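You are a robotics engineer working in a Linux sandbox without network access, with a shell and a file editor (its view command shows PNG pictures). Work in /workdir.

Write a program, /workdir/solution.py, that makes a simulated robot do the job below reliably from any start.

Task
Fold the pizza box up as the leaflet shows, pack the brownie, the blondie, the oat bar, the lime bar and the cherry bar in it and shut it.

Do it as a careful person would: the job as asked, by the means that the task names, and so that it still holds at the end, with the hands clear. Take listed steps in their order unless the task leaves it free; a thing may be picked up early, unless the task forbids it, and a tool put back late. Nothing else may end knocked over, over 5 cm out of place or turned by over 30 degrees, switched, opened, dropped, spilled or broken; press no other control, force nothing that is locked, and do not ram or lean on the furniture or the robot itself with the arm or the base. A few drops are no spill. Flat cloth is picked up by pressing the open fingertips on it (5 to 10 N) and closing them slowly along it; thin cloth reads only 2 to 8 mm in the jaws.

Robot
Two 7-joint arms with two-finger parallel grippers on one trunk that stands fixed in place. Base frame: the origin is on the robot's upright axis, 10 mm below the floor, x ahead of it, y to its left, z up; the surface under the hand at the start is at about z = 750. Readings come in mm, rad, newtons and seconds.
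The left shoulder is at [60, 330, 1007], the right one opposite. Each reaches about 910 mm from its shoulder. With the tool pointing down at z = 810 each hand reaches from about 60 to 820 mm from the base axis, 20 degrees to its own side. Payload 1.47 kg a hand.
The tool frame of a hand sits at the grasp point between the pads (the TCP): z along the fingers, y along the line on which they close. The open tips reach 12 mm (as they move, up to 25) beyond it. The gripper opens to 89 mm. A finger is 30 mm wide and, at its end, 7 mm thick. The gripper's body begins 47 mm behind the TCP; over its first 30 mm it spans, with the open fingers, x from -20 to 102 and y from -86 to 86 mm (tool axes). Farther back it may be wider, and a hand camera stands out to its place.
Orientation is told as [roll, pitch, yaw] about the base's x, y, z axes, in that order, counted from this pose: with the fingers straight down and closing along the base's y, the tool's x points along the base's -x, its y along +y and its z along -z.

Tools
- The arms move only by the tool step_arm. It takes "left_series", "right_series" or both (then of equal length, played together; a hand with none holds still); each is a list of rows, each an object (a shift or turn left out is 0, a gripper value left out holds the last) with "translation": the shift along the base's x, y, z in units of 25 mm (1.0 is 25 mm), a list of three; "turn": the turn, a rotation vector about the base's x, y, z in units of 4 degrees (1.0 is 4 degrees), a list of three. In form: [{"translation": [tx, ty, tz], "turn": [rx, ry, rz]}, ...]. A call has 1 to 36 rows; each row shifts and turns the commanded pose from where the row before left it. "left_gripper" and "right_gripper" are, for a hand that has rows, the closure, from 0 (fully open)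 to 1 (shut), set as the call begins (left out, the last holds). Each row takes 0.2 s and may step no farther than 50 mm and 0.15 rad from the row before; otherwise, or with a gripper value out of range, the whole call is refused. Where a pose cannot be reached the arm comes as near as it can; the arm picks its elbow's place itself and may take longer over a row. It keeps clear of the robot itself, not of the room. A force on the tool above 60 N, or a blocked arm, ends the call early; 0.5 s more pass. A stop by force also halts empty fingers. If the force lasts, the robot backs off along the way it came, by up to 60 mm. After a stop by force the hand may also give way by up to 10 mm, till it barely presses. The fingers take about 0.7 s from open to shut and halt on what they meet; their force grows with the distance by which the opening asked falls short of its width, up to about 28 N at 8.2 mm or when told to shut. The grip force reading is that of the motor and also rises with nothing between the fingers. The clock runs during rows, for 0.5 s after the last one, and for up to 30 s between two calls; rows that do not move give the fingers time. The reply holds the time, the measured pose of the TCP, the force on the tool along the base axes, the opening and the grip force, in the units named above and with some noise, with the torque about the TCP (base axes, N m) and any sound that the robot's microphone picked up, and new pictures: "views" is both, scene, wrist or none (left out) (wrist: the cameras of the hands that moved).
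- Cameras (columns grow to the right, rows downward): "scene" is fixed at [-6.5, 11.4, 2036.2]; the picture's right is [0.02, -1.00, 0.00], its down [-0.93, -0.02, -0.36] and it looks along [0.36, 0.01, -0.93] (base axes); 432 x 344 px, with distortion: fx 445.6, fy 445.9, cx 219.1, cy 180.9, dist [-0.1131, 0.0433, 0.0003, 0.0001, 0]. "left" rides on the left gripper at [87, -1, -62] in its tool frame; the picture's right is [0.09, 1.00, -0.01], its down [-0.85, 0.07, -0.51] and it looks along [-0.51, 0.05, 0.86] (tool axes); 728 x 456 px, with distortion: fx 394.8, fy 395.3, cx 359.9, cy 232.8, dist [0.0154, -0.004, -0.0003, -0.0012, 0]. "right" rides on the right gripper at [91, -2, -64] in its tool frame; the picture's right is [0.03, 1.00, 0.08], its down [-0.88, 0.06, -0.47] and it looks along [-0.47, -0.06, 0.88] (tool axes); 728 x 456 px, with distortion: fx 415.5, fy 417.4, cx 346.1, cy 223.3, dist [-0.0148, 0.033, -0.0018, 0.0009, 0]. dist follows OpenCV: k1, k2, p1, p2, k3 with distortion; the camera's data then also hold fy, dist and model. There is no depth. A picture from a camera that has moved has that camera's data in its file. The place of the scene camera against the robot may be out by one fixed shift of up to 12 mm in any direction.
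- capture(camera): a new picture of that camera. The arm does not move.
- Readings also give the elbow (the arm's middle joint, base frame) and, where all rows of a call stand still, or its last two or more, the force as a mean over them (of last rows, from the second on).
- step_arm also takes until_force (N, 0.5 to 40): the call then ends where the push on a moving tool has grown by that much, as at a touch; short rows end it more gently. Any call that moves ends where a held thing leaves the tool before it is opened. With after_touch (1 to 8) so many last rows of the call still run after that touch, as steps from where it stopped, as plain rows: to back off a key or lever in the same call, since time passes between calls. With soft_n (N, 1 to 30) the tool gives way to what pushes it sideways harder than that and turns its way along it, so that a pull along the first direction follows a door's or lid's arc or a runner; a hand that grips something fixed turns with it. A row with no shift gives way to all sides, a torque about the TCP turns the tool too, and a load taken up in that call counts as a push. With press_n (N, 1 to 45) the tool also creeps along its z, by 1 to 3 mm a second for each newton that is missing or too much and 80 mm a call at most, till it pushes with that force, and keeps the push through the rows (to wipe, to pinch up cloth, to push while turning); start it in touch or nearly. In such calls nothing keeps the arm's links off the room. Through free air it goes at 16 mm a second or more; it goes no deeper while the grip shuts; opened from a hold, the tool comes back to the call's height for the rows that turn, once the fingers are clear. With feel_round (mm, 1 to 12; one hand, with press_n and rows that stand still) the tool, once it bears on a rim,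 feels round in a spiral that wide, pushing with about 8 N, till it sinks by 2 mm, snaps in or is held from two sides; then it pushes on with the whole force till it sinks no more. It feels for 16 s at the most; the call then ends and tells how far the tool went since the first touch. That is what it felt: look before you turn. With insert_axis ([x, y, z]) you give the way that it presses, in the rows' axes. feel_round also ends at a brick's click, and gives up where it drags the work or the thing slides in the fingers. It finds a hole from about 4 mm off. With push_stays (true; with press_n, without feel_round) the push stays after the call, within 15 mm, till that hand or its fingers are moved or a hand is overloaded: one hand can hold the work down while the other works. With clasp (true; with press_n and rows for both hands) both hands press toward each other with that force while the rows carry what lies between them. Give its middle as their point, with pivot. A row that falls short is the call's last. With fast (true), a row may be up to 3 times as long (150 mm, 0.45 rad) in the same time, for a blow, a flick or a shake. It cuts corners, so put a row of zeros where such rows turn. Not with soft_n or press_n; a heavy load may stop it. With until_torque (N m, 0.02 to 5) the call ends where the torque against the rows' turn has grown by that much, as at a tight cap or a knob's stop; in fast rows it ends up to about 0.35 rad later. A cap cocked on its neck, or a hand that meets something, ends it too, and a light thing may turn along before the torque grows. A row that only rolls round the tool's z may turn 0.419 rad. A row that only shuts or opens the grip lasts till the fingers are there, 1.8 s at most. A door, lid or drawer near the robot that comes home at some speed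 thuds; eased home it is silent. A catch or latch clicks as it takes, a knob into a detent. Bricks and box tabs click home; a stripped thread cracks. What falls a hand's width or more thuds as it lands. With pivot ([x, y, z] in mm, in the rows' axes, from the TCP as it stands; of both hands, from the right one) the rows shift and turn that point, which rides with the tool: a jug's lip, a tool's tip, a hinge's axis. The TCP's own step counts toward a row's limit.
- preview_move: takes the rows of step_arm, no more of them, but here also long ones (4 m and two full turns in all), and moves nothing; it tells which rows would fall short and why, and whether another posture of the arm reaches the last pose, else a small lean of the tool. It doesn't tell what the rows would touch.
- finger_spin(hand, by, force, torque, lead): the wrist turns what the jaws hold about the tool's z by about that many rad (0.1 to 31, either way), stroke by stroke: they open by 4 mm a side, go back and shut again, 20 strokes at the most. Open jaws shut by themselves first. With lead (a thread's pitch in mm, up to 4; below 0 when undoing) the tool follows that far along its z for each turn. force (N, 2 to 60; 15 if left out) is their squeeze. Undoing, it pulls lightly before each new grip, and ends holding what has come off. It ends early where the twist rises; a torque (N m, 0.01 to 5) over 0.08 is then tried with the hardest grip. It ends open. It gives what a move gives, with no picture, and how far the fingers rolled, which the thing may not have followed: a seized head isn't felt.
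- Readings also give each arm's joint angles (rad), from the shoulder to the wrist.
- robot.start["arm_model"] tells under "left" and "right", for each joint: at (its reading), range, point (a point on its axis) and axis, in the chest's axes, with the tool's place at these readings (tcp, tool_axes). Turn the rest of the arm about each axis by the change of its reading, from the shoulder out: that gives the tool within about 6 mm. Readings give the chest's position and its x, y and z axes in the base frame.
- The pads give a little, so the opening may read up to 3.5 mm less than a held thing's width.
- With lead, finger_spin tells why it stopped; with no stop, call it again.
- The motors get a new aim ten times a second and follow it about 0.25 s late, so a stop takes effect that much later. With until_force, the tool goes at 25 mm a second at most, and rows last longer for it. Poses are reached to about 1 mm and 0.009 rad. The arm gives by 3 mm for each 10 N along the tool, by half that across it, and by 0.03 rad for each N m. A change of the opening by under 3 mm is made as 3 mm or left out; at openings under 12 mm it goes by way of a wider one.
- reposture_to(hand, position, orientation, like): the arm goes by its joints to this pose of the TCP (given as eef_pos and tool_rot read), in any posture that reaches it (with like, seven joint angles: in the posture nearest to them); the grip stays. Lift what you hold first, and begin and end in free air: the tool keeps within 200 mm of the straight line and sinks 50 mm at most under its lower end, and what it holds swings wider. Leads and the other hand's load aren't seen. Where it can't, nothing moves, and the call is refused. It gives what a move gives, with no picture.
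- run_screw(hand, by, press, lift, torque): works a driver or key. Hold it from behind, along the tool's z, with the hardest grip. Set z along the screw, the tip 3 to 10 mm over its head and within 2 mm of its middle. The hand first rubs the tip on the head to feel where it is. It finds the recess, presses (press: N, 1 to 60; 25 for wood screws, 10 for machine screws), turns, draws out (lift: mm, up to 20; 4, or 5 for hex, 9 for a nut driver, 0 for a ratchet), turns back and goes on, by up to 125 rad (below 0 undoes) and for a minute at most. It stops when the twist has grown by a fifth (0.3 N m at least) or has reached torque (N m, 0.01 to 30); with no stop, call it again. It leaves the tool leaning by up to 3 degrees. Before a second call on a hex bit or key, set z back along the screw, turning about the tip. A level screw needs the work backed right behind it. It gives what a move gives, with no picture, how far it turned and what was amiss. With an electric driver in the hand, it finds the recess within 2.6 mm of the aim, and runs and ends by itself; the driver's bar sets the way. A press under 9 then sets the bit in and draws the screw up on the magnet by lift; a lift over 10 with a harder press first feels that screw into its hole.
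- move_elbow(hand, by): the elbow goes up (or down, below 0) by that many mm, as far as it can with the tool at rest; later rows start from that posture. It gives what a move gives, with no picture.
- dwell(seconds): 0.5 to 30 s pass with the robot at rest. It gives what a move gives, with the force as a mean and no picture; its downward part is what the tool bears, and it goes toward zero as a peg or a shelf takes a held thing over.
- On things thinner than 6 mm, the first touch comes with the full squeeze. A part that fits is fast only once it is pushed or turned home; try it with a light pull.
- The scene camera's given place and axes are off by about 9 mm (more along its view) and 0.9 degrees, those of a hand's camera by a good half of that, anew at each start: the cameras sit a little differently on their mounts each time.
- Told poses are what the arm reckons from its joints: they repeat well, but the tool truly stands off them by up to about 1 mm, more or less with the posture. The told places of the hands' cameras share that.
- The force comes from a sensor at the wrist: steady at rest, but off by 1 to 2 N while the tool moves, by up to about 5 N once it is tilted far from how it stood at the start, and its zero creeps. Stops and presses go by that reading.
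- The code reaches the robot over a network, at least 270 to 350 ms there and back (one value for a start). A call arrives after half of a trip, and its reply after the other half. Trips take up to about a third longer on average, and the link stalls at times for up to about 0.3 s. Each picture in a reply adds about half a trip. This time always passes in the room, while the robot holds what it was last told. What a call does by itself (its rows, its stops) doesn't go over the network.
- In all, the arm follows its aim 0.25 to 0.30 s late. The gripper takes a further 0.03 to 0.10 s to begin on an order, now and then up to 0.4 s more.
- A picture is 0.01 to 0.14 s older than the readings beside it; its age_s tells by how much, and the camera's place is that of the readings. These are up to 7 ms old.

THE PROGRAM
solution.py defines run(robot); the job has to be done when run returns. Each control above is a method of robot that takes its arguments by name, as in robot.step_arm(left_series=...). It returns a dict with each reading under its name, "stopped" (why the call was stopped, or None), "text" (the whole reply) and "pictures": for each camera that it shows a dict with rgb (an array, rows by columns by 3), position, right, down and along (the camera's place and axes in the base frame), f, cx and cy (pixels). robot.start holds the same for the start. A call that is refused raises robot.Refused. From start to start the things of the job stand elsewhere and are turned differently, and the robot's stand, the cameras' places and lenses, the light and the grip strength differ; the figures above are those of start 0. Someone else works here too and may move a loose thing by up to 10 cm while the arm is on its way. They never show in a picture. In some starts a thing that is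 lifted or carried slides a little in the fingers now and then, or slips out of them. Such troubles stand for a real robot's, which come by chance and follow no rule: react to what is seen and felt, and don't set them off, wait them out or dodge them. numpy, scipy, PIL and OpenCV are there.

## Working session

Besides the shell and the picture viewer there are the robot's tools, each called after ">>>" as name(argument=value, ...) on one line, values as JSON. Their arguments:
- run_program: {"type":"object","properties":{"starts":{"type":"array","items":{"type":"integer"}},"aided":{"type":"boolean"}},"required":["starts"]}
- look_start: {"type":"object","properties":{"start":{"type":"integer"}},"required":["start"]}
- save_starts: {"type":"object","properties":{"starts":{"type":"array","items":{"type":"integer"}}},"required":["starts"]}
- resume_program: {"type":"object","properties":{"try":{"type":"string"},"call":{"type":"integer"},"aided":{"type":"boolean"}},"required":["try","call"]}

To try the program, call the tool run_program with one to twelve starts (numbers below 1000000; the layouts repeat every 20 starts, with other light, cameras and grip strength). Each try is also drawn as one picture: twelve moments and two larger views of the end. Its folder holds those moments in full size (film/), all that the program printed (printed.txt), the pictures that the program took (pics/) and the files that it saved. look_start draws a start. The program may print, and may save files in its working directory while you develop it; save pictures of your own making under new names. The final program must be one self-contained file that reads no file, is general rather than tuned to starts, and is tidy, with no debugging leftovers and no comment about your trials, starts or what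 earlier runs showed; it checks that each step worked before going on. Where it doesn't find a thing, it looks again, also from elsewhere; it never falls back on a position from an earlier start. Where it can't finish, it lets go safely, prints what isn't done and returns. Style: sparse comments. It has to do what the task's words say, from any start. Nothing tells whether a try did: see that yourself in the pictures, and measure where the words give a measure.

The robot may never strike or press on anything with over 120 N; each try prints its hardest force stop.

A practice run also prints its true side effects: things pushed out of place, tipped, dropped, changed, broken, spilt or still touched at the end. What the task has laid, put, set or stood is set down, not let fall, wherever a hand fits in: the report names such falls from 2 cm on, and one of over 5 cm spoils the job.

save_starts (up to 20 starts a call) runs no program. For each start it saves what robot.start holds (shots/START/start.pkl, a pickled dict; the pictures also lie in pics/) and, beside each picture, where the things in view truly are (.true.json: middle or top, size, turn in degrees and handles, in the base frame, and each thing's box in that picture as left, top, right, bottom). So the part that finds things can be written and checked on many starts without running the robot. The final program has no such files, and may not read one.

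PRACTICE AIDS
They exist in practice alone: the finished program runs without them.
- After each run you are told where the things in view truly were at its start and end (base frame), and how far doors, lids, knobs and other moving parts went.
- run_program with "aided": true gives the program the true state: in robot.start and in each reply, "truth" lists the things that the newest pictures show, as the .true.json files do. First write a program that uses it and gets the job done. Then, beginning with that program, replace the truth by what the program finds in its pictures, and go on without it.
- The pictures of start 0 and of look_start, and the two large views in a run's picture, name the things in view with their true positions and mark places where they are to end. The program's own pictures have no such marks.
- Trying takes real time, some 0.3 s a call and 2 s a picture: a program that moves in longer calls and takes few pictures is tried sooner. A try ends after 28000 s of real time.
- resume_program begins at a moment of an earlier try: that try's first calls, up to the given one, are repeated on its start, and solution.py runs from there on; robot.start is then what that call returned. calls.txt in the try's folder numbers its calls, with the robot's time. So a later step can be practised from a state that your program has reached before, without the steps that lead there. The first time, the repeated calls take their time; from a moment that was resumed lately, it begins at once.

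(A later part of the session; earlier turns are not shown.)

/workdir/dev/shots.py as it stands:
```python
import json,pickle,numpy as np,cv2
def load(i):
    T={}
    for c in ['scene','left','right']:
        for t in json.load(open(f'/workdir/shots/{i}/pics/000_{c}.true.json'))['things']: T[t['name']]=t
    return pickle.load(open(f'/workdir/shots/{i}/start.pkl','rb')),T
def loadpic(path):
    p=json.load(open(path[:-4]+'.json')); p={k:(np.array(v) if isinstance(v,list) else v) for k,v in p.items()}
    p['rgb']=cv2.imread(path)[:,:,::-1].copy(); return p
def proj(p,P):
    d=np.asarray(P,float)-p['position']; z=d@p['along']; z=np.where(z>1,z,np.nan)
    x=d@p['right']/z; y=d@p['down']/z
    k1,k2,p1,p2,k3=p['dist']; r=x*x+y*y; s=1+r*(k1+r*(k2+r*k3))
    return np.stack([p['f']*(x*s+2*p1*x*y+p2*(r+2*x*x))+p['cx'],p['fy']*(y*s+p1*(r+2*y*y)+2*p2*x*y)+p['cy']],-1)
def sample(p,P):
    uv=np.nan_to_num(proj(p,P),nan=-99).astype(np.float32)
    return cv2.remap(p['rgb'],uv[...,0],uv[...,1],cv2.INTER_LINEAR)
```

```bash
cd /workdir && sed -n '/def fold_flap/,$p' dev/old_fold2.py; cat dev/view.py dev/see.py
```

```text
    def fold_flap(self, attempt):
        """Presses the lid down so that the flap lands on a leaning finger, which then folds it over."""
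        a, flap, holder = self.arms, self.from_rear(FLAP_Y, 39), self.from_front(208)
        self.approach(lambda: {self.rear: flap.at(55, 130), self.front: holder.at(10, 130, 10)}, 'back')
        a.move(self.rear, flap.at(60, 60, 22))
        a.move(self.rear, flap.at(50, 20, 22), flap.at(32, 13, 22), step=8)
        self.note('die', True)
        a.move(self.front, holder.at(5, 60, 10), holder.at(0, 20, 10), step=8)
        a.move(self.front, holder.at(0, 8.2, 10, (0, 34)), step=3)
        a.bear(self.front, 44)
        self.note('stamped', True)
        a.move(self.rear, *flap.sweep(30, 135), flap.on_face(138, 4), step=8)
        self.robot.dwell(seconds=1.5)
        self.note('flat', True)
        a.move(self.rear, *flap.sweep(60, 130)[::-1], flap.at(30, 75), step=15)
        self.lift(self.rear, z=140)
        self.lift(self.front, z=140)
        self.folds.update(flap=77)

    def fold_wings(self, attempt):
        wings = self.across(WING_X, 240, 40)
        self.regroup((-140, 100, 140, 0), (140, 280, 140, 180))
        self.approach(lambda: {wing.hand: wing.beside(120) for wing in wings}, 'back', 'flap')
        for wing, holder in zip(wings, self.across(32, 240)[::-1]):
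            self.lift(holder.hand)
            self.fold_in(wing, holder, 170, 10)
        self.lift(*HANDS, z=140)
        self.folds.update(dict.fromkeys(both_of('wing'), 96))
        self.locate('back', 'flap', *both_of('wing'))

    def shut_lid(self, attempt):
        """One hand swings the lid over while the other stands on the front wall and guides the flap in."""
        a, lid = self.arms, self.from_rear(FLOOR_Y)
        guide = self.from_front(-81)

        def behind(back, fold, radius=156, down=0):
            t = back + fold
            lean = np.interp(t, (90, 150), (22, 6))
            along = max(t, 90 - lean)
            p = (48.2 * vec(cosd(back), sind(back)) + (radius + 18) * vec(cosd(t), sind(t))
                 + 1.5 * vec(sind(t), 1 - cosd(t)) - 18 * vec(cosd(along), sind(along)))
            return lid.at(*p, lean, (0, down))

        a.both(self.stations((-100, -60, 200, -90), (100, 300, 200, 200)), openings=dict.fromkeys(HANDS, 0))
        self.regroup((0, -110, 200, -270), (0, 300, 200, 270))
        self.approach(lambda: {self.front: guide.at(0, 110, 18), self.rear: lid.at(280, 200, 10)}, 'back')
        a.move(self.front, guide.at(0, 60, 18), step=15)
        a.settle(self.front)
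        a.move(self.front, guide.at(0, 55, 18, (0, 20)), step=4)
        a.move(self.rear, lid.at(275, 50, 22))
        a.move(self.rear, lid.at(250, 16, 22), lid.at(213, 16, 22), lid.at(207, 35, 22), step=6)
        self.note('under')
        a.move(self.rear, behind(22, 0), behind(30, 6), *[behind(b, 12) for b in (40, 50, 60, 70, 80, 89)], behind(90, 22), step=15)
        a.move(self.rear, *[behind(90, t, 60 / sind(t)) for t in (25, 30, 40, 50, 60)], step=5, until_force=15)
        self.note('lid 60')
        a.move(self.rear, *[behind(90, t, 68, 4) for t in (70, 76, 82)], step=3, until_force=18)
        self.note('lid 82')
        a.move(self.front, guide.at(4, 62, 18), guide.at(120, 90, 18))
        a.move(self.rear, behind(90, 90, 72, 5), step=2)
        self.robot.dwell(seconds=4)
        self.note('lid 90')
        a.move(self.rear, behind(90, 80, 72), behind(90, 30, 100), step=6)
        self.folds.update(dict.fromkeys(['back', 'lid', 'flap'] + both_of('wing'), 90))
        self.approach(lambda: self.stations((-110, -110, 150, 0), (110, 140, 150, 180)), 'lid')


def tint(rgb):
    return (rgb[..., 0] - rgb[..., 2]) / (rgb[..., 0] + rgb[..., 2] + 20)


def light(rgb):
    return np.log(rgb.mean(-1) + 15)


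def cake(rgb):
    """High for all that is dark or has a strong warm colour, low for marble and steel."""
    return rgb[..., :2].max(-1) - 2 * rgb[..., 2]


def sample(image, uv):
    if not uv.size:
        return np.zeros(uv.shape[:-1] + image.shape[2:])
    uv = np.float32(uv)
    return cv2.remap(image, uv[..., 0], uv[..., 1], cv2.INTER_LINEAR, borderMode=cv2.BORDER_REPLICATE)


def edges(image, uv, normals, reach):
    """Where the image drops most along each normal, within reach pixels, and by how much."""
    steps = np.linspace(-1, 1, 41) * reach[:, None]
    gap = np.maximum(1, reach / 15)[:, None]
    inner, outer = (sample(image, uv[:, None] + normals[:, None] * (steps + d)[..., None]) for d in (-gap, gap))
    best = (np.arange(len(uv)), np.argmax(inner - outer, 1))
    return uv + normals * steps[best][:, None], (inner - outer)[best] * (best[1] % 40 > 0)


def robot_balls(reading, camera):
    """Balls [x, y, z, radius] that cover the arms."""
    balls = []
    for hand in HANDS:
        axes = Rotation.from_euler('xyz', reading[hand + '_tool_rot']).as_matrix() @ DOWN
        opening = reading[hand + '_opening']
        parts = [(0, s * (opening / 2 + out), tip_reach(opening) - back, radius) for s in (-1, 1)
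                 for out, back, radius in ((0, 6, 18), (2, 25, 19), (5, 45, 22), (10, 65, 26))]
        if hand != camera:
            parts += [(0, 0, -85, 60), (50, 0, -80, 30), (95, 0, -75, 40), (0, 0, -150, 60), (0, 0, -230, 80)]
        parts = np.array(parts)
        balls += list(np.c_[parts[:, :3] @ axes.T + reading[hand + '_eef_pos'], parts[:, 3]])
        if camera == 'scene':
            balls += list(np.linspace(balls[-1] + vec(0, 0, 60, 0), vec(*reading[hand + '_elbow'], 80), 6))
    return np.array(balls)


class View:
    def __init__(self, camera, reading, mount):
        self.camera, self.picture = camera, reading['pictures'][camera]
        self.rgb = cv2.GaussianBlur(np.asarray(self.picture['rgb'], np.float32), (0, 0), 0.6)
        self.warmth = self.rgb @ np.float32([1, 0, -0.8])
        self.balls = robot_balls(reading, camera)
        self.correct(mount)

    def correct(self, mount):
        """Applies the shift and turn by which the camera sits off its given place."""
        axes = np.array([self.picture[k] for k in ('right', 'down', 'along')])
        self.position, self.axes = self.picture['position'] + mount[:3] @ axes, turn(mount[3:]) @ axes

    def project(self, points):
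        p = self.picture
        d = (points - self.position) @ self.axes.T
        x, y = (np.clip(d[..., i] / np.maximum(d[..., 2], 5), -50, 50) for i in (0, 1))
        k1, k2, p1, p2, k3 = p['dist']
        r = np.minimum(x * x + y * y, 1.5)
        s = 1 + r * (k1 + r * (k2 + r * k3)) + 2 * (p1 * y + p2 * x) * (r < 1.5)
        return np.stack([p['f'] * (x * s + p2 * r) + p['cx'], p['fy'] * (y * s + p1 * r) + p['cy']], -1)

    def scale(self, points):
        """Pixels per mm."""
        return self.picture['f'] / np.maximum((points - self.position) @ self.axes[2], 5)

    def shows(self, points):
        uv = self.project(points)
        seen = np.all((uv > 4) & (uv < vec(*self.warmth.shape[::-1]) - 5), -1)
        rays, distance = unit(points - self.position), np.linalg.norm(points - self.position, axis=-1)
        for ball in self.balls:
            centre = ball[:3] - self.position
            along = rays @ centre
            seen &= (along < 0) | (along > distance) | (centre @ centre - along ** 2 > ball[3] ** 2)
        return seen


class Outline:
    """The edges of the box that stand against the background in one view."""

    def __init__(self, view, frame, folds, spacing=5.0):
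        self.view = view
        self.mask = np.zeros(view.warmth.shape, np.uint8)
        parts = []
        for i, (spin, shift, panel) in enumerate(zip(*folded(*folds.items()), PANELS.values())):
            face = CARD * ((frame.local(view.position) - shift) @ spin[:, 2] > CARD / 2)
            corners = view.project(frame.world(lifted(panel[3], face) @ spin.T + shift))
            cv2.fillPoly(self.mask, [np.int32(corners * 8)], 255, shift=3)
            points, outward = rim(np.array(panel[3], float), spacing)
            parts.append(np.c_[lifted(points, face), lifted(outward, 0), np.full(len(points), i)])
        parts = np.vstack(parts)
        self.flat, self.panel = parts[:, :3], parts[:, 6].astype(int)
        points = self.points(frame, folds)
        uv = view.project(points)
        out, along = (view.project(self.points(frame, folds, d)) - uv for d in (parts[:, 3:6], np.cross((0, 0, 1), parts[:, 3:6])))
        normals = unit(along[:, ::-1] * (1, -1))
        width = np.sum(out * normals, 1)
        self.normals = normals * np.sign(width)[:, None]
        covered = sample(self.mask, uv[:, None] + self.normals[:, None] * vec(2.5, 4)[:, None]).max(1) > 64
        glare = sample(view.rgb, uv[:, None] - 3 * self.normals[:, None])[:, 0, 2] > 235
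        self.keep(view.shows(points) & ~covered & ~glare & (np.abs(width) > 0.15 * view.scale(points)))

    def keep(self, which):
        self.flat, self.panel, self.normals = self.flat[which], self.panel[which], self.normals[which]

    def points(self, frame, folds, off=0.0):
        spins, shifts = folded(*folds.items())
        return frame.world(np.einsum('nij,nj->ni', spins[self.panel], self.flat + off) + shifts[self.panel])

    def measure(self, frame, folds, reach):
        points = self.points(frame, folds)
        self.found, strength = edges(self.view.warmth, self.view.project(points), self.normals,
                                     np.maximum(2.5, reach * self.view.scale(points)))
        self.sharp = strength > 12

    def misses(self, frame, folds):
        return np.sum((self.view.project(self.points(frame, folds)) - self.found) * self.normals, 1)


CELL = 4.0
TABLE = np.stack(np.meshgrid(np.arange(100, 950, CELL), np.arange(-800, 800, CELL), indexing='ij'), -1)


def from_above(views, z, measure):
    """The mean over the views of measure(colours), taken on the table's cells at height z."""
    points, total, count = lifted(TABLE, z), 0.0, 0
    for view in views:
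        seen = view.shows(points)
        total, count = total + measure(sample(view.rgb, view.project(points))) * seen, count + seen
    return np.float32(total / np.maximum(count, 1))


def slopes(image, blur):
    return np.array(np.gradient(cv2.GaussianBlur(image, (0, 0), blur))) * 2.5 * blur


def stamp(polygons, frame, size=231):
    """Polygons of a frame, drawn about its origin in cells of the table."""
    image = np.zeros((size, size), np.float32)
    for polygon in polygons:
        cells = np.asarray(polygon)[:, :2] @ frame.axes[:2, :2].T / CELL + size // 2
        cv2.fillPoly(image, [np.int32(cells[:, ::-1] * 8)], 1.0, shift=3)
    return image


def search(views, z, feature, polygons, mirror=1, blur=1.5, allowed=True):
    """The frame in which the polygons' joint outline lies best on steps of the feature."""
    field = from_above(views, z, lambda rgb: np.tanh(slopes(feature(rgb), 1.0)))
    options = []
    for yaw in np.arange(-90, 90, 2.0):
        kernel = slopes(stamp(polygons, Frame(0, 0, 0, yaw, mirror)), blur)
        score = allowed * sum(cv2.filter2D(f, -1, k, borderType=cv2.BORDER_CONSTANT) for f, k in zip(field, kernel))
        options.append((score.max(), *TABLE.reshape(-1, 2)[score.argmax()], z, yaw))
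    return Frame(*max(options)[1:], mirror)


def box_polygons(folds):
    return [lifted(panel[3], CARD) @ spin.T + shift for spin, shift, panel in zip(*folded(*folds.items()), PANELS.values())]


def guess_box(views, z, mirror, folds):
    polygons = box_polygons(folds)
    frame = search(views, z + np.median(np.vstack(polygons)[:, 2]), lambda rgb: 6 * tint(rgb), polygons, mirror, 2.5)
    frame.origin[2] = z
    return frame


def fit_box(views, frame, folds, free=(), reach=12.0, mounts=None, level=False, fixed=False):
    """Fits the box's place and its free fold angles to the views; also the cameras' mounts and the table's level, if
    asked. Returns the frame, the folds and the outlines, with the points marked that lie on an edge."""
    cameras = sorted(mounts or ())

    def unpack(x):
        for i, camera in enumerate(cameras):
            mounts[camera] = x[4 + len(free) + 6 * i:][:6]
        for view in views if mounts else ():
            view.correct(mounts[view.camera])
        return Frame(*x[:4], frame.mirror), {**folds, **dict(zip(free, x[4:]))}

    def residuals(x, scale):
        state = unpack(x)
        misses = np.concatenate([o.misses(*state)[o.sharp] for o in outlines])
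        return np.r_[misses / np.hypot(misses, scale), (x - prior) / spread]

    prior = np.r_[frame.origin, frame.yaw, [folds.get(name, 0) for name in free], np.zeros(6 * len(cameras))]
    spread = np.r_[100, 100, 40 if level else 0.01, 40, [100] * len(free), [10, 10, 10, 1, 1, 1] * len(cameras)]
    if fixed:
        spread[:4] = 0.01
    x = np.concatenate([prior[:4 + len(free)]] + [mounts[camera] for camera in cameras])
    for span in (reach, reach, reach * 0.6, reach * 0.3, 2.0):
        state = unpack(x)
        outlines = [Outline(view, *state) for view in views]
        for outline in outlines:
            outline.measure(*state, span)
        x = least_squares(residuals, x, args=(span * 0.5,), method='lm', ftol=1e-4).x
    state = unpack(x)
    for outline in outlines:
        outline.matched = outline.sharp & (np.abs(outline.misses(*state)) < 2)
    return *state, outlines


def agreement(outlines):
    return sum(o.matched.sum() for o in outlines) / (sum(len(o.matched) for o in outlines) + 10)
```

```bash
cd /workdir && ls runs | tail -12; ls runs/094_start21 runs/094_start21/pics runs/094_start21/film; cat runs/094_start21/printed.txt | cut -c1-330; ls start0/pics; ls v | tail -30
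```

```text
083_start21
084_start21
085_start21
086_start21
087_start21
088_start21
089_start21
090_start21
091_start21
092_start21
093_start21
094_start21
runs/094_start21:
calls.txt
film
film.png
pics
printed.txt
rec.pkl
solution.py

runs/094_start21/film:
00_370s.png
01_433s.png
02_458s.png
03_484s.png
04_551s.png
05_558s.png
06_567s.png
07_574s.png
08_588s.png
09_599s.png
10_605s.png
11_616s.png

runs/094_start21/pics:
279_left.json
279_left.png
280_right.json
280_right.png
281_scene.json
281_scene.png
284_left.json
284_left.png
285_right.json
285_right.png
286_scene.json
286_scene.png
290_left.json
290_left.png
291_right.json
291_right.png
292_scene.json
292_scene.png
295_left.json
295_left.png
296_right.json
296_right.png
297_scene.json
297_scene.png
305_left.json
305_left.png
306_right.json
306_right.png
307_scene.json
307_scene.png
312_left.json
312_left.png
316_left.json
316_left.png
317_right.json
317_right.png
318_scene.json
318_scene.png
326_left.json
326_left.png
327_right.json
327_right.png
328_scene.json
328_scene.png
330_left.json
330_left.png
331_right.json
331_right.png
332_scene.json
332_scene.png
334_left.json
334_left.png
335_right.json
335_right.png
336_scene.json
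336_scene.png
338_left.json
338_left.png
339_right.json
339_right.png
340_scene.json
340_scene.png
342_left.json
342_left.png
343_right.json
343_right.png
344_scene.json
344_scene.png
346_left.json
346_left.png
347_right.json
347_right.png
348_scene.json
348_scene.png
350_left.json
350_left.png
351_right.json
351_right.png
352_scene.json
352_scene.png
354_left.json
354_left.png
355_right.json
355_right.png
356_scene.json
356_scene.png
359_left.json
359_left.png
360_right.json
360_right.png
361_scene.json
361_scene.png
363_left.json
363_left.png
364_right.json
364_right.png
365_scene.json
365_scene.png
367_left.json
367_left.png
368_right.json
368_right.png
369_scene.json
369_scene.png
371_left.json
371_left.png
372_right.json
372_right.png
373_scene.json
373_scene.png
375_left.json
375_left.png
376_right.json
376_right.png
377_scene.json
377_scene.png
379_left.json
379_left.png
380_right.json
380_right.png
381_scene.json
381_scene.png
383_left.json
383_left.png
384_right.json
384_right.png
385_scene.json
385_scene.png
387_left.json
387_left.png
388_right.json
388_right.png
389_scene.json
389_scene.png
391_left.json
391_left.png
392_right.json
392_right.png
393_scene.json
393_scene.png
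395_left.json
395_left.png
396_right.json
396_right.png
397_scene.json
397_scene.png
fold_flap
  L0 t=457 ok 0.80 moved 5.2 err [-1.5  0.1] -0.2 Ls=92 Rs=92 Lbe=95 Rbe=95 wt=93 iw=86 bw=4 lid=6 Lw=27 Rw=22
  die [ -0.6 360.3   7.2] F[ 0 -1 -1]   
  stamped [ -3.1 191.3   4.3] F[-1  0 43] [ -1.2 361.2   6.5] F[ 0  3 -1] lid=4 fl=22  
  flat [ -3.1 191.3   4.3] F[-1  1 43] [ -1.3 299.7   4.3] F[1 0 5] fl=172  
crease_lid
  L4 t=499 ok 0.71 moved 3.3 err [-1.3 -1. ] -0.3 fw=89 lid=6 fl=101
  under [ -2.7 -97.4  47.5] F[ 0 -1 20] [ -0.5 311.9  29.4] F[ 1 -1 -1]  ELBOW 361 
  lid 60 [ -2.6 -97.4  47.5] F[ 0 -1 20] [-0.7 47.3 84.5] F[-1  0  1] bw=91 lid=59  
shut_lid
  L6 t=550 ok 0.73 moved 3.2 err [-0.9 -0.1] -0.2 bw=46 lid=31
  seen {'back': np.float64(45.1), 'lid': np.float64(31.4)}
  beside   
  wings 30 [-131.7  157.5  150.7] F[-3  0  1] [131.9 158.1 149.8] F[ 3  1 -1] Lw=34 Rw=25  
  wings 45 [-126.1  149.6  151.9] F[-5  1  2] [127.  150.1 151.6] F[ 5  1 -1] bw=44 Lw=50 Rw=35  
  wings 60 [-117.9  143.8  153.3] F[-5  0  2] [118.9 143.9 152.3] F[4 1 0] Lw=76 Rw=40  
  wings 70 [-112.   140.7  153.9] F[-6  1  1] [113.4 141.  153.3] F[ 6  0 -1] Lw=93  
  wings 80 [-105.9  138.9  154. ] F[-6  1  0] [106.1 139.  152.9] F[ 5  0 -1] Lw=89 Rw=68  
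  firm [-97.7 138.4 153.8] F[-8  1  0] [ 98.7 138.5 153.7] F[ 8  1 -1] Rw=92  
  tip [-99.4  80.2 145.7] F[-3  0  0] [100.8  81.1 146.7] F[2 0 1] bw=36 Lw=86 Rw=88  
  tip [-99.5  28.7 118.9] F[-3  1  0] [101.5  30.3 120.1] F[3 0 0] bw=33 Lw=84  
  firm [-96.6  29.5 119.9] F[-14   0   0] [ 98.1  29.9 119.2] F[13  1 -1] lid=29 Lw=86 Rw=100  
  down 130 [-96.1   7.2 110.6] F[-14   0   1] [ 97.7   8.1 109.2] F[13  1 -1] Rw=105  
  down 141 [-95.6 -11.3  97.5] F[-13   1   1] [ 97.3 -11.3  94.8] F[13  0 -1] Lw=84 Rw=108  
  down 153 [-95.8 -26.9  79.6] F[-13   0   1] [ 96.5 -26.6  76.7] F[13  0 -1] Rw=112  
  down 163 [-91.8 -32.7  62.4] F[-5  0  0] [ 89.4 -35.6  57.5] F[5 0 0] lid=16 Lw=74 Rw=127  
  down 171 [-89.1 -35.3  49. ] F[-2  1  0] [ 86.2 -40.5  42. ] F[0 0 3] bw=30 Lw=50 Rw=72  
  free [-109.   -37.5   44.4] F[0 1 0] [110.5 -36.2  45. ] F[ 0 -1 -1] lid=17  
  later [-109.   -37.5   44.4] F[0 1 0] [110.5 -36.2  45. ] F[ 0 -1 -1]   
000_left.json
000_left.png
000_right.json
000_right.png
000_scene.json
000_scene.png
a.png
b.png
scenes0.png
scenes1.png
```

View /workdir/runs/094_start21/film.png

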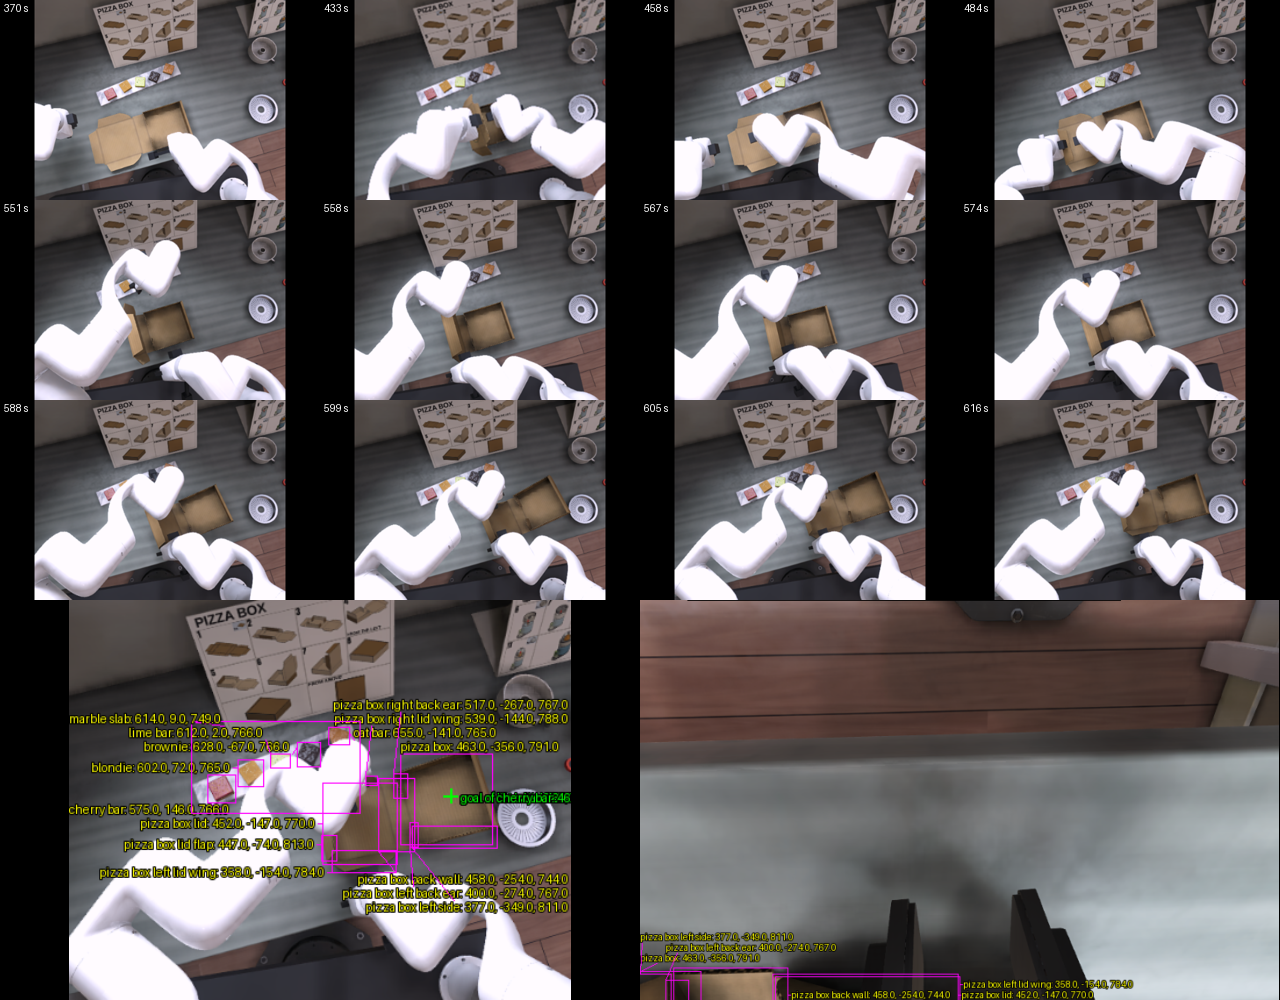

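```bash
cd /workdir && python3 - <<'EOF'
import json
T=json.load(open('shots/0/pics/000_scene.true.json')) if __import__('os').path.exists('shots/0/pics/000_scene.true.json') else None
import glob
print(glob.glob('shots/0/*')+glob.glob('shots/0/pics/*'))
if T:
    L=T if isinstance(T,list) else T.get('things',T)
    for t in L:
        if t['name'] in ('pizza box','pizza box lid','pizza box lid flap','pizza box left lid wing','pizza box back wall','pizza box left side','pizza box left back ear', 'pizza box inner wall') or 'leaf' in t['name']: print(t)
EOF
cat dev/lab.py dev/mont.py dev/rect.py
```

```text
['shots/0/start.pkl', 'shots/0/pics', 'shots/0/pics/000_scene.png', 'shots/0/pics/000_left.json', 'shots/0/pics/000_left.png', 'shots/0/pics/000_scene.json', 'shots/0/pics/000_scene.true.json', 'shots/0/pics/000_right.true.json', 'shots/0/pics/000_right.png', 'shots/0/pics/000_left.true.json', 'shots/0/pics/000_right.json']
{'name': 'pizza box', 'centre': [399.0, 26.0, 751.0], 'size': [173.0, 183.0, 3.0], 'yaw': 6.0, 'tilt': 0, 'foot_top_z': [750.0, 753.0], 'box': [181, 191, 246, 252]}
{'name': 'pizza box inner wall', 'centre': [417.0, -143.0, 751.0], 'handles': [[419.0, -158.0, 751.0]], 'moves': 'turns', 'axis': [-0.99, -0.11, 0.0], 'pivot': [415.0, -119.0, 751.0], 'now': 0.0, 'shut_open': [90.0, 0.0], 'box': [259, 191, 280, 244]}
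{'name': 'pizza box back wall', 'centre': [387.0, 141.0, 751.0], 'moves': 'turns', 'axis': [0.99, 0.11, 0.0], 'pivot': [389.0, 117.0, 751.0], 'now': -0.0, 'shut_open': [90.0, 0.0], 'box': [165, 196, 184, 253]}
{'name': 'pizza box lid', 'centre': [375.0, 251.0, 751.0], 'moves': 'turns', 'axis': [0.99, 0.11, 0.0], 'pivot': [384.0, 165.0, 751.0], 'now': 0.0, 'shut_open': [90.0, 0.0], 'box': [108, 197, 168, 256]}
import sys,pickle,glob,time; sys.path.insert(0,'/workdir/dev')
from shots import load
import os
for _f in ('core','dbg','model','view','see','bars','spot'):
    if os.path.exists(f'/workdir/dev/{_f}.py'): exec(compile(open(f'/workdir/dev/{_f}.py').read(),_f,'exec'))
def recs(path): return pickle.load(open(path+'/rec.pkl','rb'))
def tru(r): return {t['name']:t for t in r.get('truth') or []}
NAMES=('brownie','blondie','oat bar','lime bar','cherry bar')
def shot(i):
    s,T=load(i); F=true_frame(T); F.origin[2]-=.3; M=pickle.load(open('/workdir/dev/mounts.pkl','rb'))[i]
    for k in range(i%20,80,20):
        for n,t in load(k)[1].items(): T.setdefault(n,t)
    return [View(c,s,M[c]) for c in ('left','right','scene')],F,T
def draw(o,F,folds,scale=1):
    im=np.uint8(o.view.picture['rgb'])[:,:,::-1].copy()
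    im=cv2.resize(im,None,fx=scale,fy=scale,interpolation=cv2.INTER_AREA if scale<1 else cv2.INTER_CUBIC)
    m=getattr(o,'matched',np.ones(len(o.flat),bool))
    for p,k in zip(o.view.project(o.points(F,folds)),m): cv2.circle(im,tuple(np.int32(((p+.5)*scale-.5)*8)),9,(255,0,0) if k else (0,0,255),-1,cv2.LINE_AA,3)
    return im if o.view.camera=='scene' else im[::-1,::-1]
def sheet(ims,cols,path='/workdir/v/b.png'):
    W=max(i.shape[1] for i in ims);H=max(i.shape[0] for i in ims)
    ims=[cv2.copyMakeBorder(np.ascontiguousarray(i),0,H-i.shape[0],0,W-i.shape[1],0) for i in ims]
    while len(ims)%cols: ims.append(np.zeros_like(ims[0]))
    cv2.imwrite(path,np.vstack([np.hstack(ims[i:i+cols]) for i in range(0,len(ims),cols)]))
def views_of(r,mounts=None):
    out=[]
    for c,s in r['shots']:
        s=dict(s,pictures={k:dict(p,rgb=cv2.imdecode(p['rgb'],1)) for k,p in s['pictures'].items()})
        out.append(View(c,s,(mounts or r['mounts'])[c]))
    return out
import sys,cv2,numpy as np
# usage: mont.py out cols scale flip files...
out,cols,scale,flip=sys.argv[1],int(sys.argv[2]),float(sys.argv[3]),int(sys.argv[4])
ims=[]
for f in sys.argv[5:]:
    im=cv2.imread(f)
    if flip and 'scene' not in f: im=im[::-1,::-1].copy()
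    if ims: s=H/im.shape[0]
    else: s=scale
    im=cv2.resize(im,None,fx=s,fy=s,interpolation=cv2.INTER_AREA if s<1 else cv2.INTER_CUBIC)
    if not ims: H=im.shape[0]
    cv2.putText(im,f.split('/')[-1][:-4],(3,14),0,0.5,(0,255,255),1)
    ims.append(im)
W=max(i.shape[1] for i in ims);H=max(i.shape[0] for i in ims)
ims=[cv2.copyMakeBorder(i,0,H-i.shape[0],0,W-i.shape[1],0) for i in ims]
while len(ims)%cols: ims.append(np.zeros_like(ims[0]))
cv2.imwrite(out,np.vstack([np.hstack(ims[i:i+cols]) for i in range(0,len(ims),cols)]))
import sys; sys.path.insert(0,'/workdir/dev')
from shots import *
exec(open('/workdir/dev/core.py').read()); exec(open('/workdir/dev/dbg.py').read())
def rect(p,F,x0,x1,y0,y1,z,s):
    X,Y=np.meshgrid(np.arange(x0,x1,1/s),np.arange(y1,y0,-1/s))
    return sample(p,F.world(np.stack([X,Y,0*X+z],-1)))
```

```bash
cd /workdir && for r in 065_start6 067_start6 090_start21 091_start21 092_start21 093_start21; do echo "== $r"; tail -32 runs/$r/printed.txt | cut -c1-230; done
```

```text
== 065_start6
wings t=207 [124.4 239.9  26.5] F [13.9  0.3  5.7] o0.0 oth [-16.1  -2.6   8.3] Rs=91.5 Lbe=95.4 Rbe=95.1 Lw=45.7 Rw=39.4 box [-1.  -0.5] 0.5 
rel t=212 [142.6 240.1 119.9] F [0.5 0.3 0. ] o0.0 oth [ 0.1 -0.2  0. ] Ls=91.5 Lbe=95.4 Rbe=95.1 Lw=21.3 Rw=17.8 box [0.7 0.4] -0.3 
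under t=238 [  0.6 372.9   1.9] F [-0.1  0.7 -0.1] o0.0 oth [-0.8  0.9 40.6] Ls=91.5 Rs=91.5 Lbe=95.4 Rbe=95.1 Lw=21.3 Rw=17.8 fl=28.3 box [-0.1 -0.1] -0.1 
back t=252 [  1.4  65.6 229. ] F [-0.3  1.5  0.6] o0.0 oth [-2.3  0.1 18.7] Ls=91.5 Rs=91.5 Lbe=95.4 Rbe=95.1 iw=86.3 bw=88.4 lid=11.6 Rw=17.8 fl=31.8 box [-0.1 -0.2] -0.1 
free t=257 [  1.  399.2 165.8] F [0.1 0.9 0.4] o0.0 oth [-2.3 -0.5 17.9] Ls=91.5 Rs=91.5 Lbe=95.4 Rbe=95.1 iw=86.3 bw=31.4 fl=28.5 box [-0.1 -0.2] -0.1 
flat t=268 [ -1.8 175.6   5.2] F [-1.9 -1.  21.6] o0.0 oth [0.1 1.2 0. ] Ls=91.5 Rs=91.5 Lbe=94.9 Rbe=94.6 bw=25.6 Lw=21.3 Rw=17.8 fl=28.4 box [-0.2  7.3] -0.1 
most t=276 [  1.3 297.2   4.9] F [-2.   2.7 12.6] o0.0 oth [-1.6 -0.9 21.3] Ls=91.5 Rs=91.5 Lbe=94.9 Rbe=94.6 bw=25.6 Lw=21.3 Rw=17.8 fl=172.0 box [-0.2  7.3] -0.1 
rel t=280 [  1.7 356.8  73.6] F [ 0.6  1.2 -0.1] o0.0 oth [-2.1 -1.2 22. ] Ls=91.5 Rs=91.5 Lbe=94.9 Rbe=94.6 bw=25.6 Lw=21.3 Rw=17.8 fl=98.7 box [-0.2  7.3] -0.1 
most t=290 [ 71.7 273.1   9.9] F [3.4 1.2 3.6] o0.0 oth [-1.9 -1.1 21.6] Ls=91.5 Rs=91.5 Lbe=94.9 Rbe=94.6 bw=25.6 Lw=21.3 Rw=161.2 fl=98.7 box [-0.2  7.3] -0.1 
rel t=293 [128.4 273.4  74.5] F [ 0.3  1.  -0.4] o0.0 oth [-2.  -1.  21.2] Ls=91.5 Rs=91.5 Lbe=94.9 Rbe=94.6 bw=25.6 Lw=21.3 Rw=92.9 fl=98.7 box [-0.2  7.3] -0.1 
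most t=301 [-66.6 273.5   8. ] F [-0.1  1.8  3.5] o0.0 oth [-1.9 -1.  21.2] Ls=91.5 Rs=91.5 Lbe=94.9 Rbe=94.6 bw=25.6 Lw=166.5 Rw=92.9 fl=98.7 box [-0.2  7.3] -0.1 
rel t=304 [-124.3  274.4   74.3] F [0.4 0.9 0. ] o0.0 oth [-1.8 -1.3 21.4] Ls=91.5 Rs=91.5 Lbe=94.9 Rbe=94.6 bw=25.6 Lw=95.0 Rw=92.9 fl=98.7 box [-0.2  7.3] -0.1 
rocked t=312 [ -0.5  46.5 117.1] F [-0.2  0.1  0. ] o0.0 oth [0.9 0.8 0. ] Ls=91.5 Rs=91.5 Lbe=94.9 Rbe=94.6 iw=86.3 bw=25.0 lid=-1.1 Lw=95.0 Rw=92.9 fl=98.7 box [-0.1 -0.5] -0.1 
up t=327 [  2.1  47.8 191.5] F [0.4 1.8 0.2] o0.0 oth [-2.  -0.8 14.2] Ls=91.5 Rs=91.5 wt=92.8 iw=86.3 bw=90.7 lid=21.0 Lw=94.9 Rw=92.9 fl=98.7 box [0.3 0. ] 0.1 
free t=330 [  2.5  48.  191.5] F [0.4 1.3 0.3] o0.0 oth [-0.1  0.1  0. ] Rbe=94.6 fw=89.4 wt=92.8 iw=86.3 bw=90.7 lid=20.3 Lw=94.9 Rw=92.9 fl=98.7 box [0.3 0. ] 0.1 
l35 t=332 [  2.6  23.7 179.5] F [0.6 1.9 0.8] o0.0 oth [-0.3 -0.  -0.1] Rbe=94.6 fw=89.4 wt=92.8 iw=86.3 bw=90.7 lid=27.2 Lw=94.9 Rw=92.9 fl=98.7 box [ 0.3 -0.6] 0.1 
l45 t=334 [  2.5   2.8 163.6] F [0.5 2.1 1. ] o0.0 oth [0.1 0.3 0. ] Rbe=94.6 fw=89.4 wt=92.8 iw=86.3 bw=90.7 lid=38.5 Lw=94.9 Rw=92.9 fl=98.7 box [ 0.3 -1. ] 0.1 
l55 t=336 [  2.1 -16.3 144.2] F [0.7 2.1 1. ] o0.0 oth [-0.   0.3  0. ] Ls=91.5 Rs=91.5 fw=89.4 wt=92.8 bw=90.7 lid=50.2 Lw=94.9 Rw=92.9 fl=98.7 box [ 0.3 -1.2] 0.0 
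l65 t=338 [  1.7 -30.8 120.7] F [0.8 1.  0.7] o0.0 oth [0.  0.  0.1] Ls=91.5 Rs=91.5 fw=89.4 wt=92.8 iw=86.3 lid=62.3 Lw=94.9 Rw=92.9 fl=98.7 box [ 0.3 -0. ] 0.0 
l72 t=340 [  1.7 -37.9 103.6] F [1.1 1.1 0.9] o0.0 oth [-0.1  0.1  0.2] Ls=91.5 Rs=91.5 fw=89.4 wt=92.8 iw=86.3 lid=69.3 Lw=94.9 Rw=92.9 fl=98.7 box [ 0.3 -0. ] 0.0 
l78 t=342 [  1.8 -43.1  88.1] F [0.9 0.8 0.8] o0.0 oth [-0.   0.1  0.1] Ls=91.5 Rs=91.5 fw=89.4 wt=92.8 iw=86.3 lid=75.3 Lw=94.9 Rw=92.9 fl=98.7 box [ 0.3 -0. ] 0.0 
l84 t=344 [  2.1 -46.4  72. ] F [1.2 1.1 0.8] o0.0 oth [0.1 0.  0.2] Ls=91.5 Rs=91.5 fw=89.4 wt=92.8 iw=86.3 lid=81.4 Lw=94.9 Rw=92.9 fl=98.6 box [ 0.3 -0. ] 0.0 
l90 t=345 [  2.2 -47.3  55.7] F [1.1 0.9 0.7] o0.0 oth [-0.   0.2  0.1] Ls=91.5 Rs=91.5 fw=89.4 wt=92.8 iw=86.3 lid=87.5 Lw=94.9 Rw=92.9 fl=98.5 box [ 0.3 -0. ] 0.0 
f5 t=348 [  1.4 -46.7  46.4] F [1.2 0.7 0.8] o0.0 oth [ 0.  -0.1  0. ] Ls=91.5 Rs=91.5 fw=89.4 wt=92.8 iw=86.3 lid=91.4 Lw=94.9 Rw=92.9 fl=98.5 box [ 0.3 -0. ] 0.0 
f12 t=349 [  0.2 -45.9  45.5] F [1.8 0.  5.6] o0.0 oth [0.1 0.1 0. ] Ls=91.5 Rs=91.5 fw=89.4 wt=92.8 iw=86.3 lid=91.9 Lw=94.9 Rw=92.9 fl=98.3 box [ 0.3 -0. ] 0.0 
off t=359 [  1.7  -7.1 154.8] F [1.  0.9 0.3] o0.0 oth [ 0.1  0.  -0.1] Ls=91.5 Rs=91.5 fw=89.4 wt=92.8 iw=86.3 lid=60.2 Lw=94.8 Rw=92.8 fl=98.2 box [ 0.3 -0. ] 0.0 
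== 067_start6
flat t=269 [ -2.4 174.7   5.2] F [-1.1 -0.8 21.3] o0.0 oth [0.2 0.9 0.3] Ls=91.5 Rs=91.5 Lbe=94.9 Rbe=94.6 bw=25.6 Lw=21.3 Rw=17.8 fl=28.4 box [-0.2  7.6] -0.1 
most t=276 [ -0.2 306.3  19.5] F [0.9 2.6 2.7] o0.0 oth [-1.2 -1.  21.4] Ls=91.5 Rs=91.5 Lbe=94.9 Rbe=94.6 bw=25.6 Lw=21.3 Rw=17.8 fl=139.8 box [-0.2  7.6] -0.1 
rel t=278 [  0.2 358.7  75.6] F [ 0.4  1.  -0.2] o0.0 oth [-1.2 -1.  21.2] Ls=91.5 Rs=91.5 Lbe=94.9 Rbe=94.6 bw=25.6 Lw=21.3 Rw=17.8 fl=77.5 box [-0.2  7.6] -0.1 
most t=288 [ 68.8 275.2   5.7] F [2.7 0.7 3.6] o0.0 oth [-1.1 -0.9 21.3] Ls=91.5 Rs=91.5 Lbe=94.9 Rbe=94.6 bw=25.6 Lw=21.3 Rw=170.7 fl=77.5 box [-0.2  7.6] -0.1 
rel t=291 [127.4 275.8  76.2] F [-0.   1.4  0. ] o0.0 oth [-0.9 -0.5 20.7] Ls=91.5 Rs=91.5 Lbe=94.9 Rbe=94.6 bw=25.6 Lw=21.3 Rw=97.2 fl=77.5 box [-0.2  7.6] -0.1 
most t=298 [-66.4 274.7   5.4] F [-1.7  1.5  8.5] o0.0 oth [-0.8 -1.9 21.5] Ls=91.5 Rs=91.5 Lbe=94.9 Rbe=94.6 bw=25.6 Lw=172.0 Rw=97.2 fl=77.5 box [-0.2  7.6] -0.1 
rel t=302 [-124.5  274.9   76.4] F [ 0.6  0.8 -0.3] o0.0 oth [-1.4 -0.9 21.9] Ls=91.5 Rs=91.5 Lbe=94.9 Rbe=94.6 bw=25.6 Lw=95.8 Rw=97.2 fl=77.5 box [-0.2  7.6] -0.1 
rocked t=311 [ -0.8  44.9 116.4] F [-0.1 -0.1  0.2] o0.0 oth [ 0.6  1.  -0.1] Ls=91.5 Rs=91.5 Lbe=94.9 fw=89.4 wt=92.8 iw=86.3 bw=24.7 lid=-1.2 Lw=95.8 Rw=97.2 fl=77.5 box [ 0.  -0.2] -0.0 
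up t=331 [ 1.5 46.4 85.1] F [0.3 1.4 1.9] o0.0 oth [ 0.1 -1.   6.6] Ls=91.5 Rs=91.5 Lbe=94.9 Rbe=94.6 bw=90.7 lid=58.6 Lw=95.7 Rw=97.1 fl=77.4 box [-0.1  0.3] -0.0 
l70 t=333 [ 0.9 43.3 73.4] F [0.7 2.2 4.2] o0.0 oth [ 0.  -2.2  7.1] Ls=91.5 Rs=91.5 Lbe=94.9 Rbe=94.6 fw=89.5 wt=92.8 iw=86.3 bw=90.7 lid=68.7 Lw=95.7 Rw=97.1 fl=84.5 box [-0.   0.2] 0.0 
l76 t=335 [ 0.8 41.1 65.7] F [1.1 0.7 2.1] o0.0 oth [-0.1 -2.   7.4] Rs=91.5 Lbe=94.9 Rbe=94.6 fw=89.5 wt=92.8 iw=86.3 bw=90.7 lid=76.2 Lw=95.7 Rw=97.1 fl=97.2 box [-0.   0.3] -0.1 
l82 t=338 [ 0.2 39.6 57.8] F [0.3 1.2 2.3] o0.0 oth [ 0.1 -2.1  7.2] Rs=91.5 Lbe=94.9 fw=89.5 wt=92.8 iw=86.3 bw=90.6 lid=82.2 Lw=95.7 Rw=97.1 fl=95.4 box [-0.   0.3] -0.1 
free t=340 [ 0.9 39.6 57.5] F [0.7 1.2 1.4] o0.0 oth [0.2 0.4 0.1] Ls=91.5 Rs=91.5 fw=89.4 wt=92.8 iw=86.3 bw=90.5 lid=82.3 Lw=95.7 Rw=97.1 fl=95.2 box [-0.   0.2] 0.0 
l90 t=343 [ 0.6 34.6 50.5] F [0.4 2.4 6.6] o0.0 oth [ 0.  -0.1  0.3] Ls=91.5 Rs=91.5 fw=89.4 wt=92.8 iw=86.3 bw=90.7 lid=91.5 Lw=95.7 Rw=97.1 fl=88.9 box [-0.   0.2] 0.0 
off t=352 [  1.5  56.2 133.6] F [ 0.6  1.2 -0.2] o0.0 oth [ 0.  -0.1  0.1] Ls=91.5 Rs=91.5 fw=89.4 wt=92.8 iw=86.3 bw=90.6 lid=91.6 Lw=95.7 Rw=97.1 fl=88.7 box [-0.   0.2] 0.0 
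later t=352 [  1.5  56.2 133.6] F [ 0.6  1.2 -0.2] o0.0 oth [ 0.  -0.1  0.1] Ls=91.5 Rs=91.5 fw=89.4 wt=92.8 iw=86.3 bw=90.6 lid=91.6 Lw=95.7 Rw=97.1 fl=88.7 box [-0.   0.2] 0.0 
== 090_start21
crease_back
  L0 t=390 ok 0.72 moved 2.9 err [-1.1  1.1] -0.2 Ls=92 Rs=92 Lbe=95 Rbe=95 fw=89 wt=93 iw=86 Rw=21
  wing up [ 21.7 -47.6   3.2] F[-2 -3 43] lid=22  
raise_back
  L1 t=418 ok 0.79 moved 6.8 err [-0.1  0. ] -0.1 bw=5
  back [ 19.6 -43.6   3.2] F[-1 -2 43] bw=85 Lw=27 fl=2  
  lid down [ 19.7 -43.5   3.2] F[-1 -2 43] [ -0.9 289.   34.5] F[0 0 0] lid=6  
fold_flap
  L3 t=456 ok 0.80 moved 5.0 err [-1.3  0.1] -0.2 bw=4
  die [ -0.3 358.4   6.7] F[ 0 -1 -1]   
  stamped [ -0.7 189.2   3.9] F[ 0  0 43] [ -1.2 359.4   5.8] F[ 0  3 -1] fl=22  
  flat [ -0.7 189.2   3.9] F[ 0  0 43] [ -0.8 304.7  18.7] F[0 1 2] fl=139  
fold_wings
  L7 t=498 ok 0.69 moved 6.7 err [ 0.1 -0.7] -0.9 bw=8 fl=79
  flat [-66.8 239.    4.7] F[-1  1  6] [ 44.6 241.6   4.5] F[-5  1 41] lid=4 Lw=172  
  flat [-49.2 237.2   4. ] F[ 0 -3 41] [ 67.  239.9   4.5] F[ 2 -1  9] Lw=101 Rw=172  
  L10 t=550 ok 0.68 moved 0.8 err [-0.3 -0.1] -0.2 lid=6 Rw=101
shut_lid
  L11 t=566 ok 0.67 moved 1.6 err [-1.7 -0.5] -0.4 
  under [ -1.2 -96.2  48.5] F[-1 -1 16] [ -0.9 313.   29.9] F[ 0 -1 -1]  ELBOW 386 
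  lid 60 [ -1.2 -96.3  48.4] F[ 0 -1 16] bw=91 lid=59  
  lid 82 [ -1.1 -96.6  48.3] F[ 0 -1 16] [-1.8 40.4 57.4] F[ 0 -1  1] lid=82 fl=95  
  lid 90 [   0.8 -214.6   84.6] F[0 0 0] [-0.9 35.3 50.3] F[0 0 6] lid=92  
  L12 t=618 ok 0.20 moved 17.3 err [ 2.3 69.1] -1.4 Rbe=90 lid=58 fl=80
  L13 t=622 ok 0.40 moved 4.4 err [ 1.6 -1.5] -0.3 Lfe=90
== 091_start21
free [-30.2 -65.9  86.2] [0.07, -0.21, 0.0] bw=87.7 lid=94.5
  hard [-35.7 -67.8  47.8] F[-4 -1 30] [30.4 70.9 52.6] F[1 0 8] Ls=92 Rs=92 fw=90 wt=93 iw=86 bw=88 lid=94 Lw=101 Rw=101  
light [-31.1 -67.5  52.4] [0.18, -0.13, -0.1] bw=53.7 lid=59.0 fl=79.7
z58 [-30.3 -67.9  53.7] [0.07, -0.21, -0.2] bw=53.7 lid=59.0 fl=79.7
z60 [-30.3 -68.   55.7] [0.4, -0.06, 0.1] bw=53.7 lid=59.0 fl=79.7
z63 [-30.4 -67.   59. ] [0.08, -0.11, 0.0] bw=53.7 lid=59.0 fl=79.7
z67 [-30.7 -67.1  62. ] [0.45, -0.37, -0.1] bw=53.7 lid=59.0 fl=79.7
z72 [-30.3 -67.1  67.2] [0.4, -0.06, -0.3] bw=53.7 lid=59.0 fl=79.7
z78 [-30.4 -67.3  73.6] [0.2, -0.03, 0.0] bw=53.7 lid=59.0 fl=79.7
z72 [-30.5 -67.3  67.8] [0.17, -0.23, 0.0] bw=53.7 lid=59.0 fl=79.7
z67 [-30.1 -67.5  63. ] [0.18, -0.13, -0.1] bw=53.7 lid=59.0 fl=79.7
z63 [-30.1 -67.5  58.5] [0.11, 0.08, -0.1] bw=53.7 lid=59.0 fl=79.7
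z60 [-30.7 -67.1  55.5] [-0.11, -0.08, 0.3] bw=53.7 lid=59.0 fl=79.7
== 092_start21
Traceback (most recent call last):
  File "solution.py", line 1337, in run
    j.lift(*HANDS, z=140)
    ~~~~~~^^^^^^^^^^^^^^^
  File "solution.py", line 861, in lift
    a.both(here, {hand: here[hand] + vec(0, 0, max(0, z - self.box.local(a.tip(hand))[2]), 0, 0, 0) for hand in hands})
    ~~~~~~^^^^^^^^^^^^^^^^^^^^^^^^^^^^^^^^^^^^^^^^^^^^^^^^^^^^^^^^^^^^^^^^^^^^^^^^^^^^^^^^^^^^^^^^^^^^^^^^^^^^^^^^^^^^^
  File "solution.py", line 163, in both
    return self.play(paths, openings, **options)
           ~~~~~~~~~^^^^^^^^^^^^^^^^^^^^^^^^^^^^
  File "solution.py", line 134, in play
    raise Failure(self.last['stopped'] or 'a pose is out of reach')
<run_path>.Failure: stopped in row 3 (left hand): the arm was blocked (forearm on something outside); the commanded pose is now the measured one
== 093_start21
  L0 t=391 ok 0.81 moved 2.8 err [-0.3  0.6] -0.0 Rs=92 Lbe=95 Rbe=95 Lw=28 Rw=21
[ 0.1 -0.1]
L45:45.2/2.8/-0.9  L60:58.2/4.2/-2.0  L75:73.0/4.1/-0.6  L85:85.0/4.2/0.2  L88:87.2/4.5/0.1  L91:90.8/4.3/0.4  wait:90.9/4.2/0.4  wait:90.9/4.2/0.2  U89:90.2/3.2/-0.5  U87:88.3/3.2/-0.7  U85:85.5/2.5/-1.0  U82:83.0/1.9/-0.6  U78:7
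```

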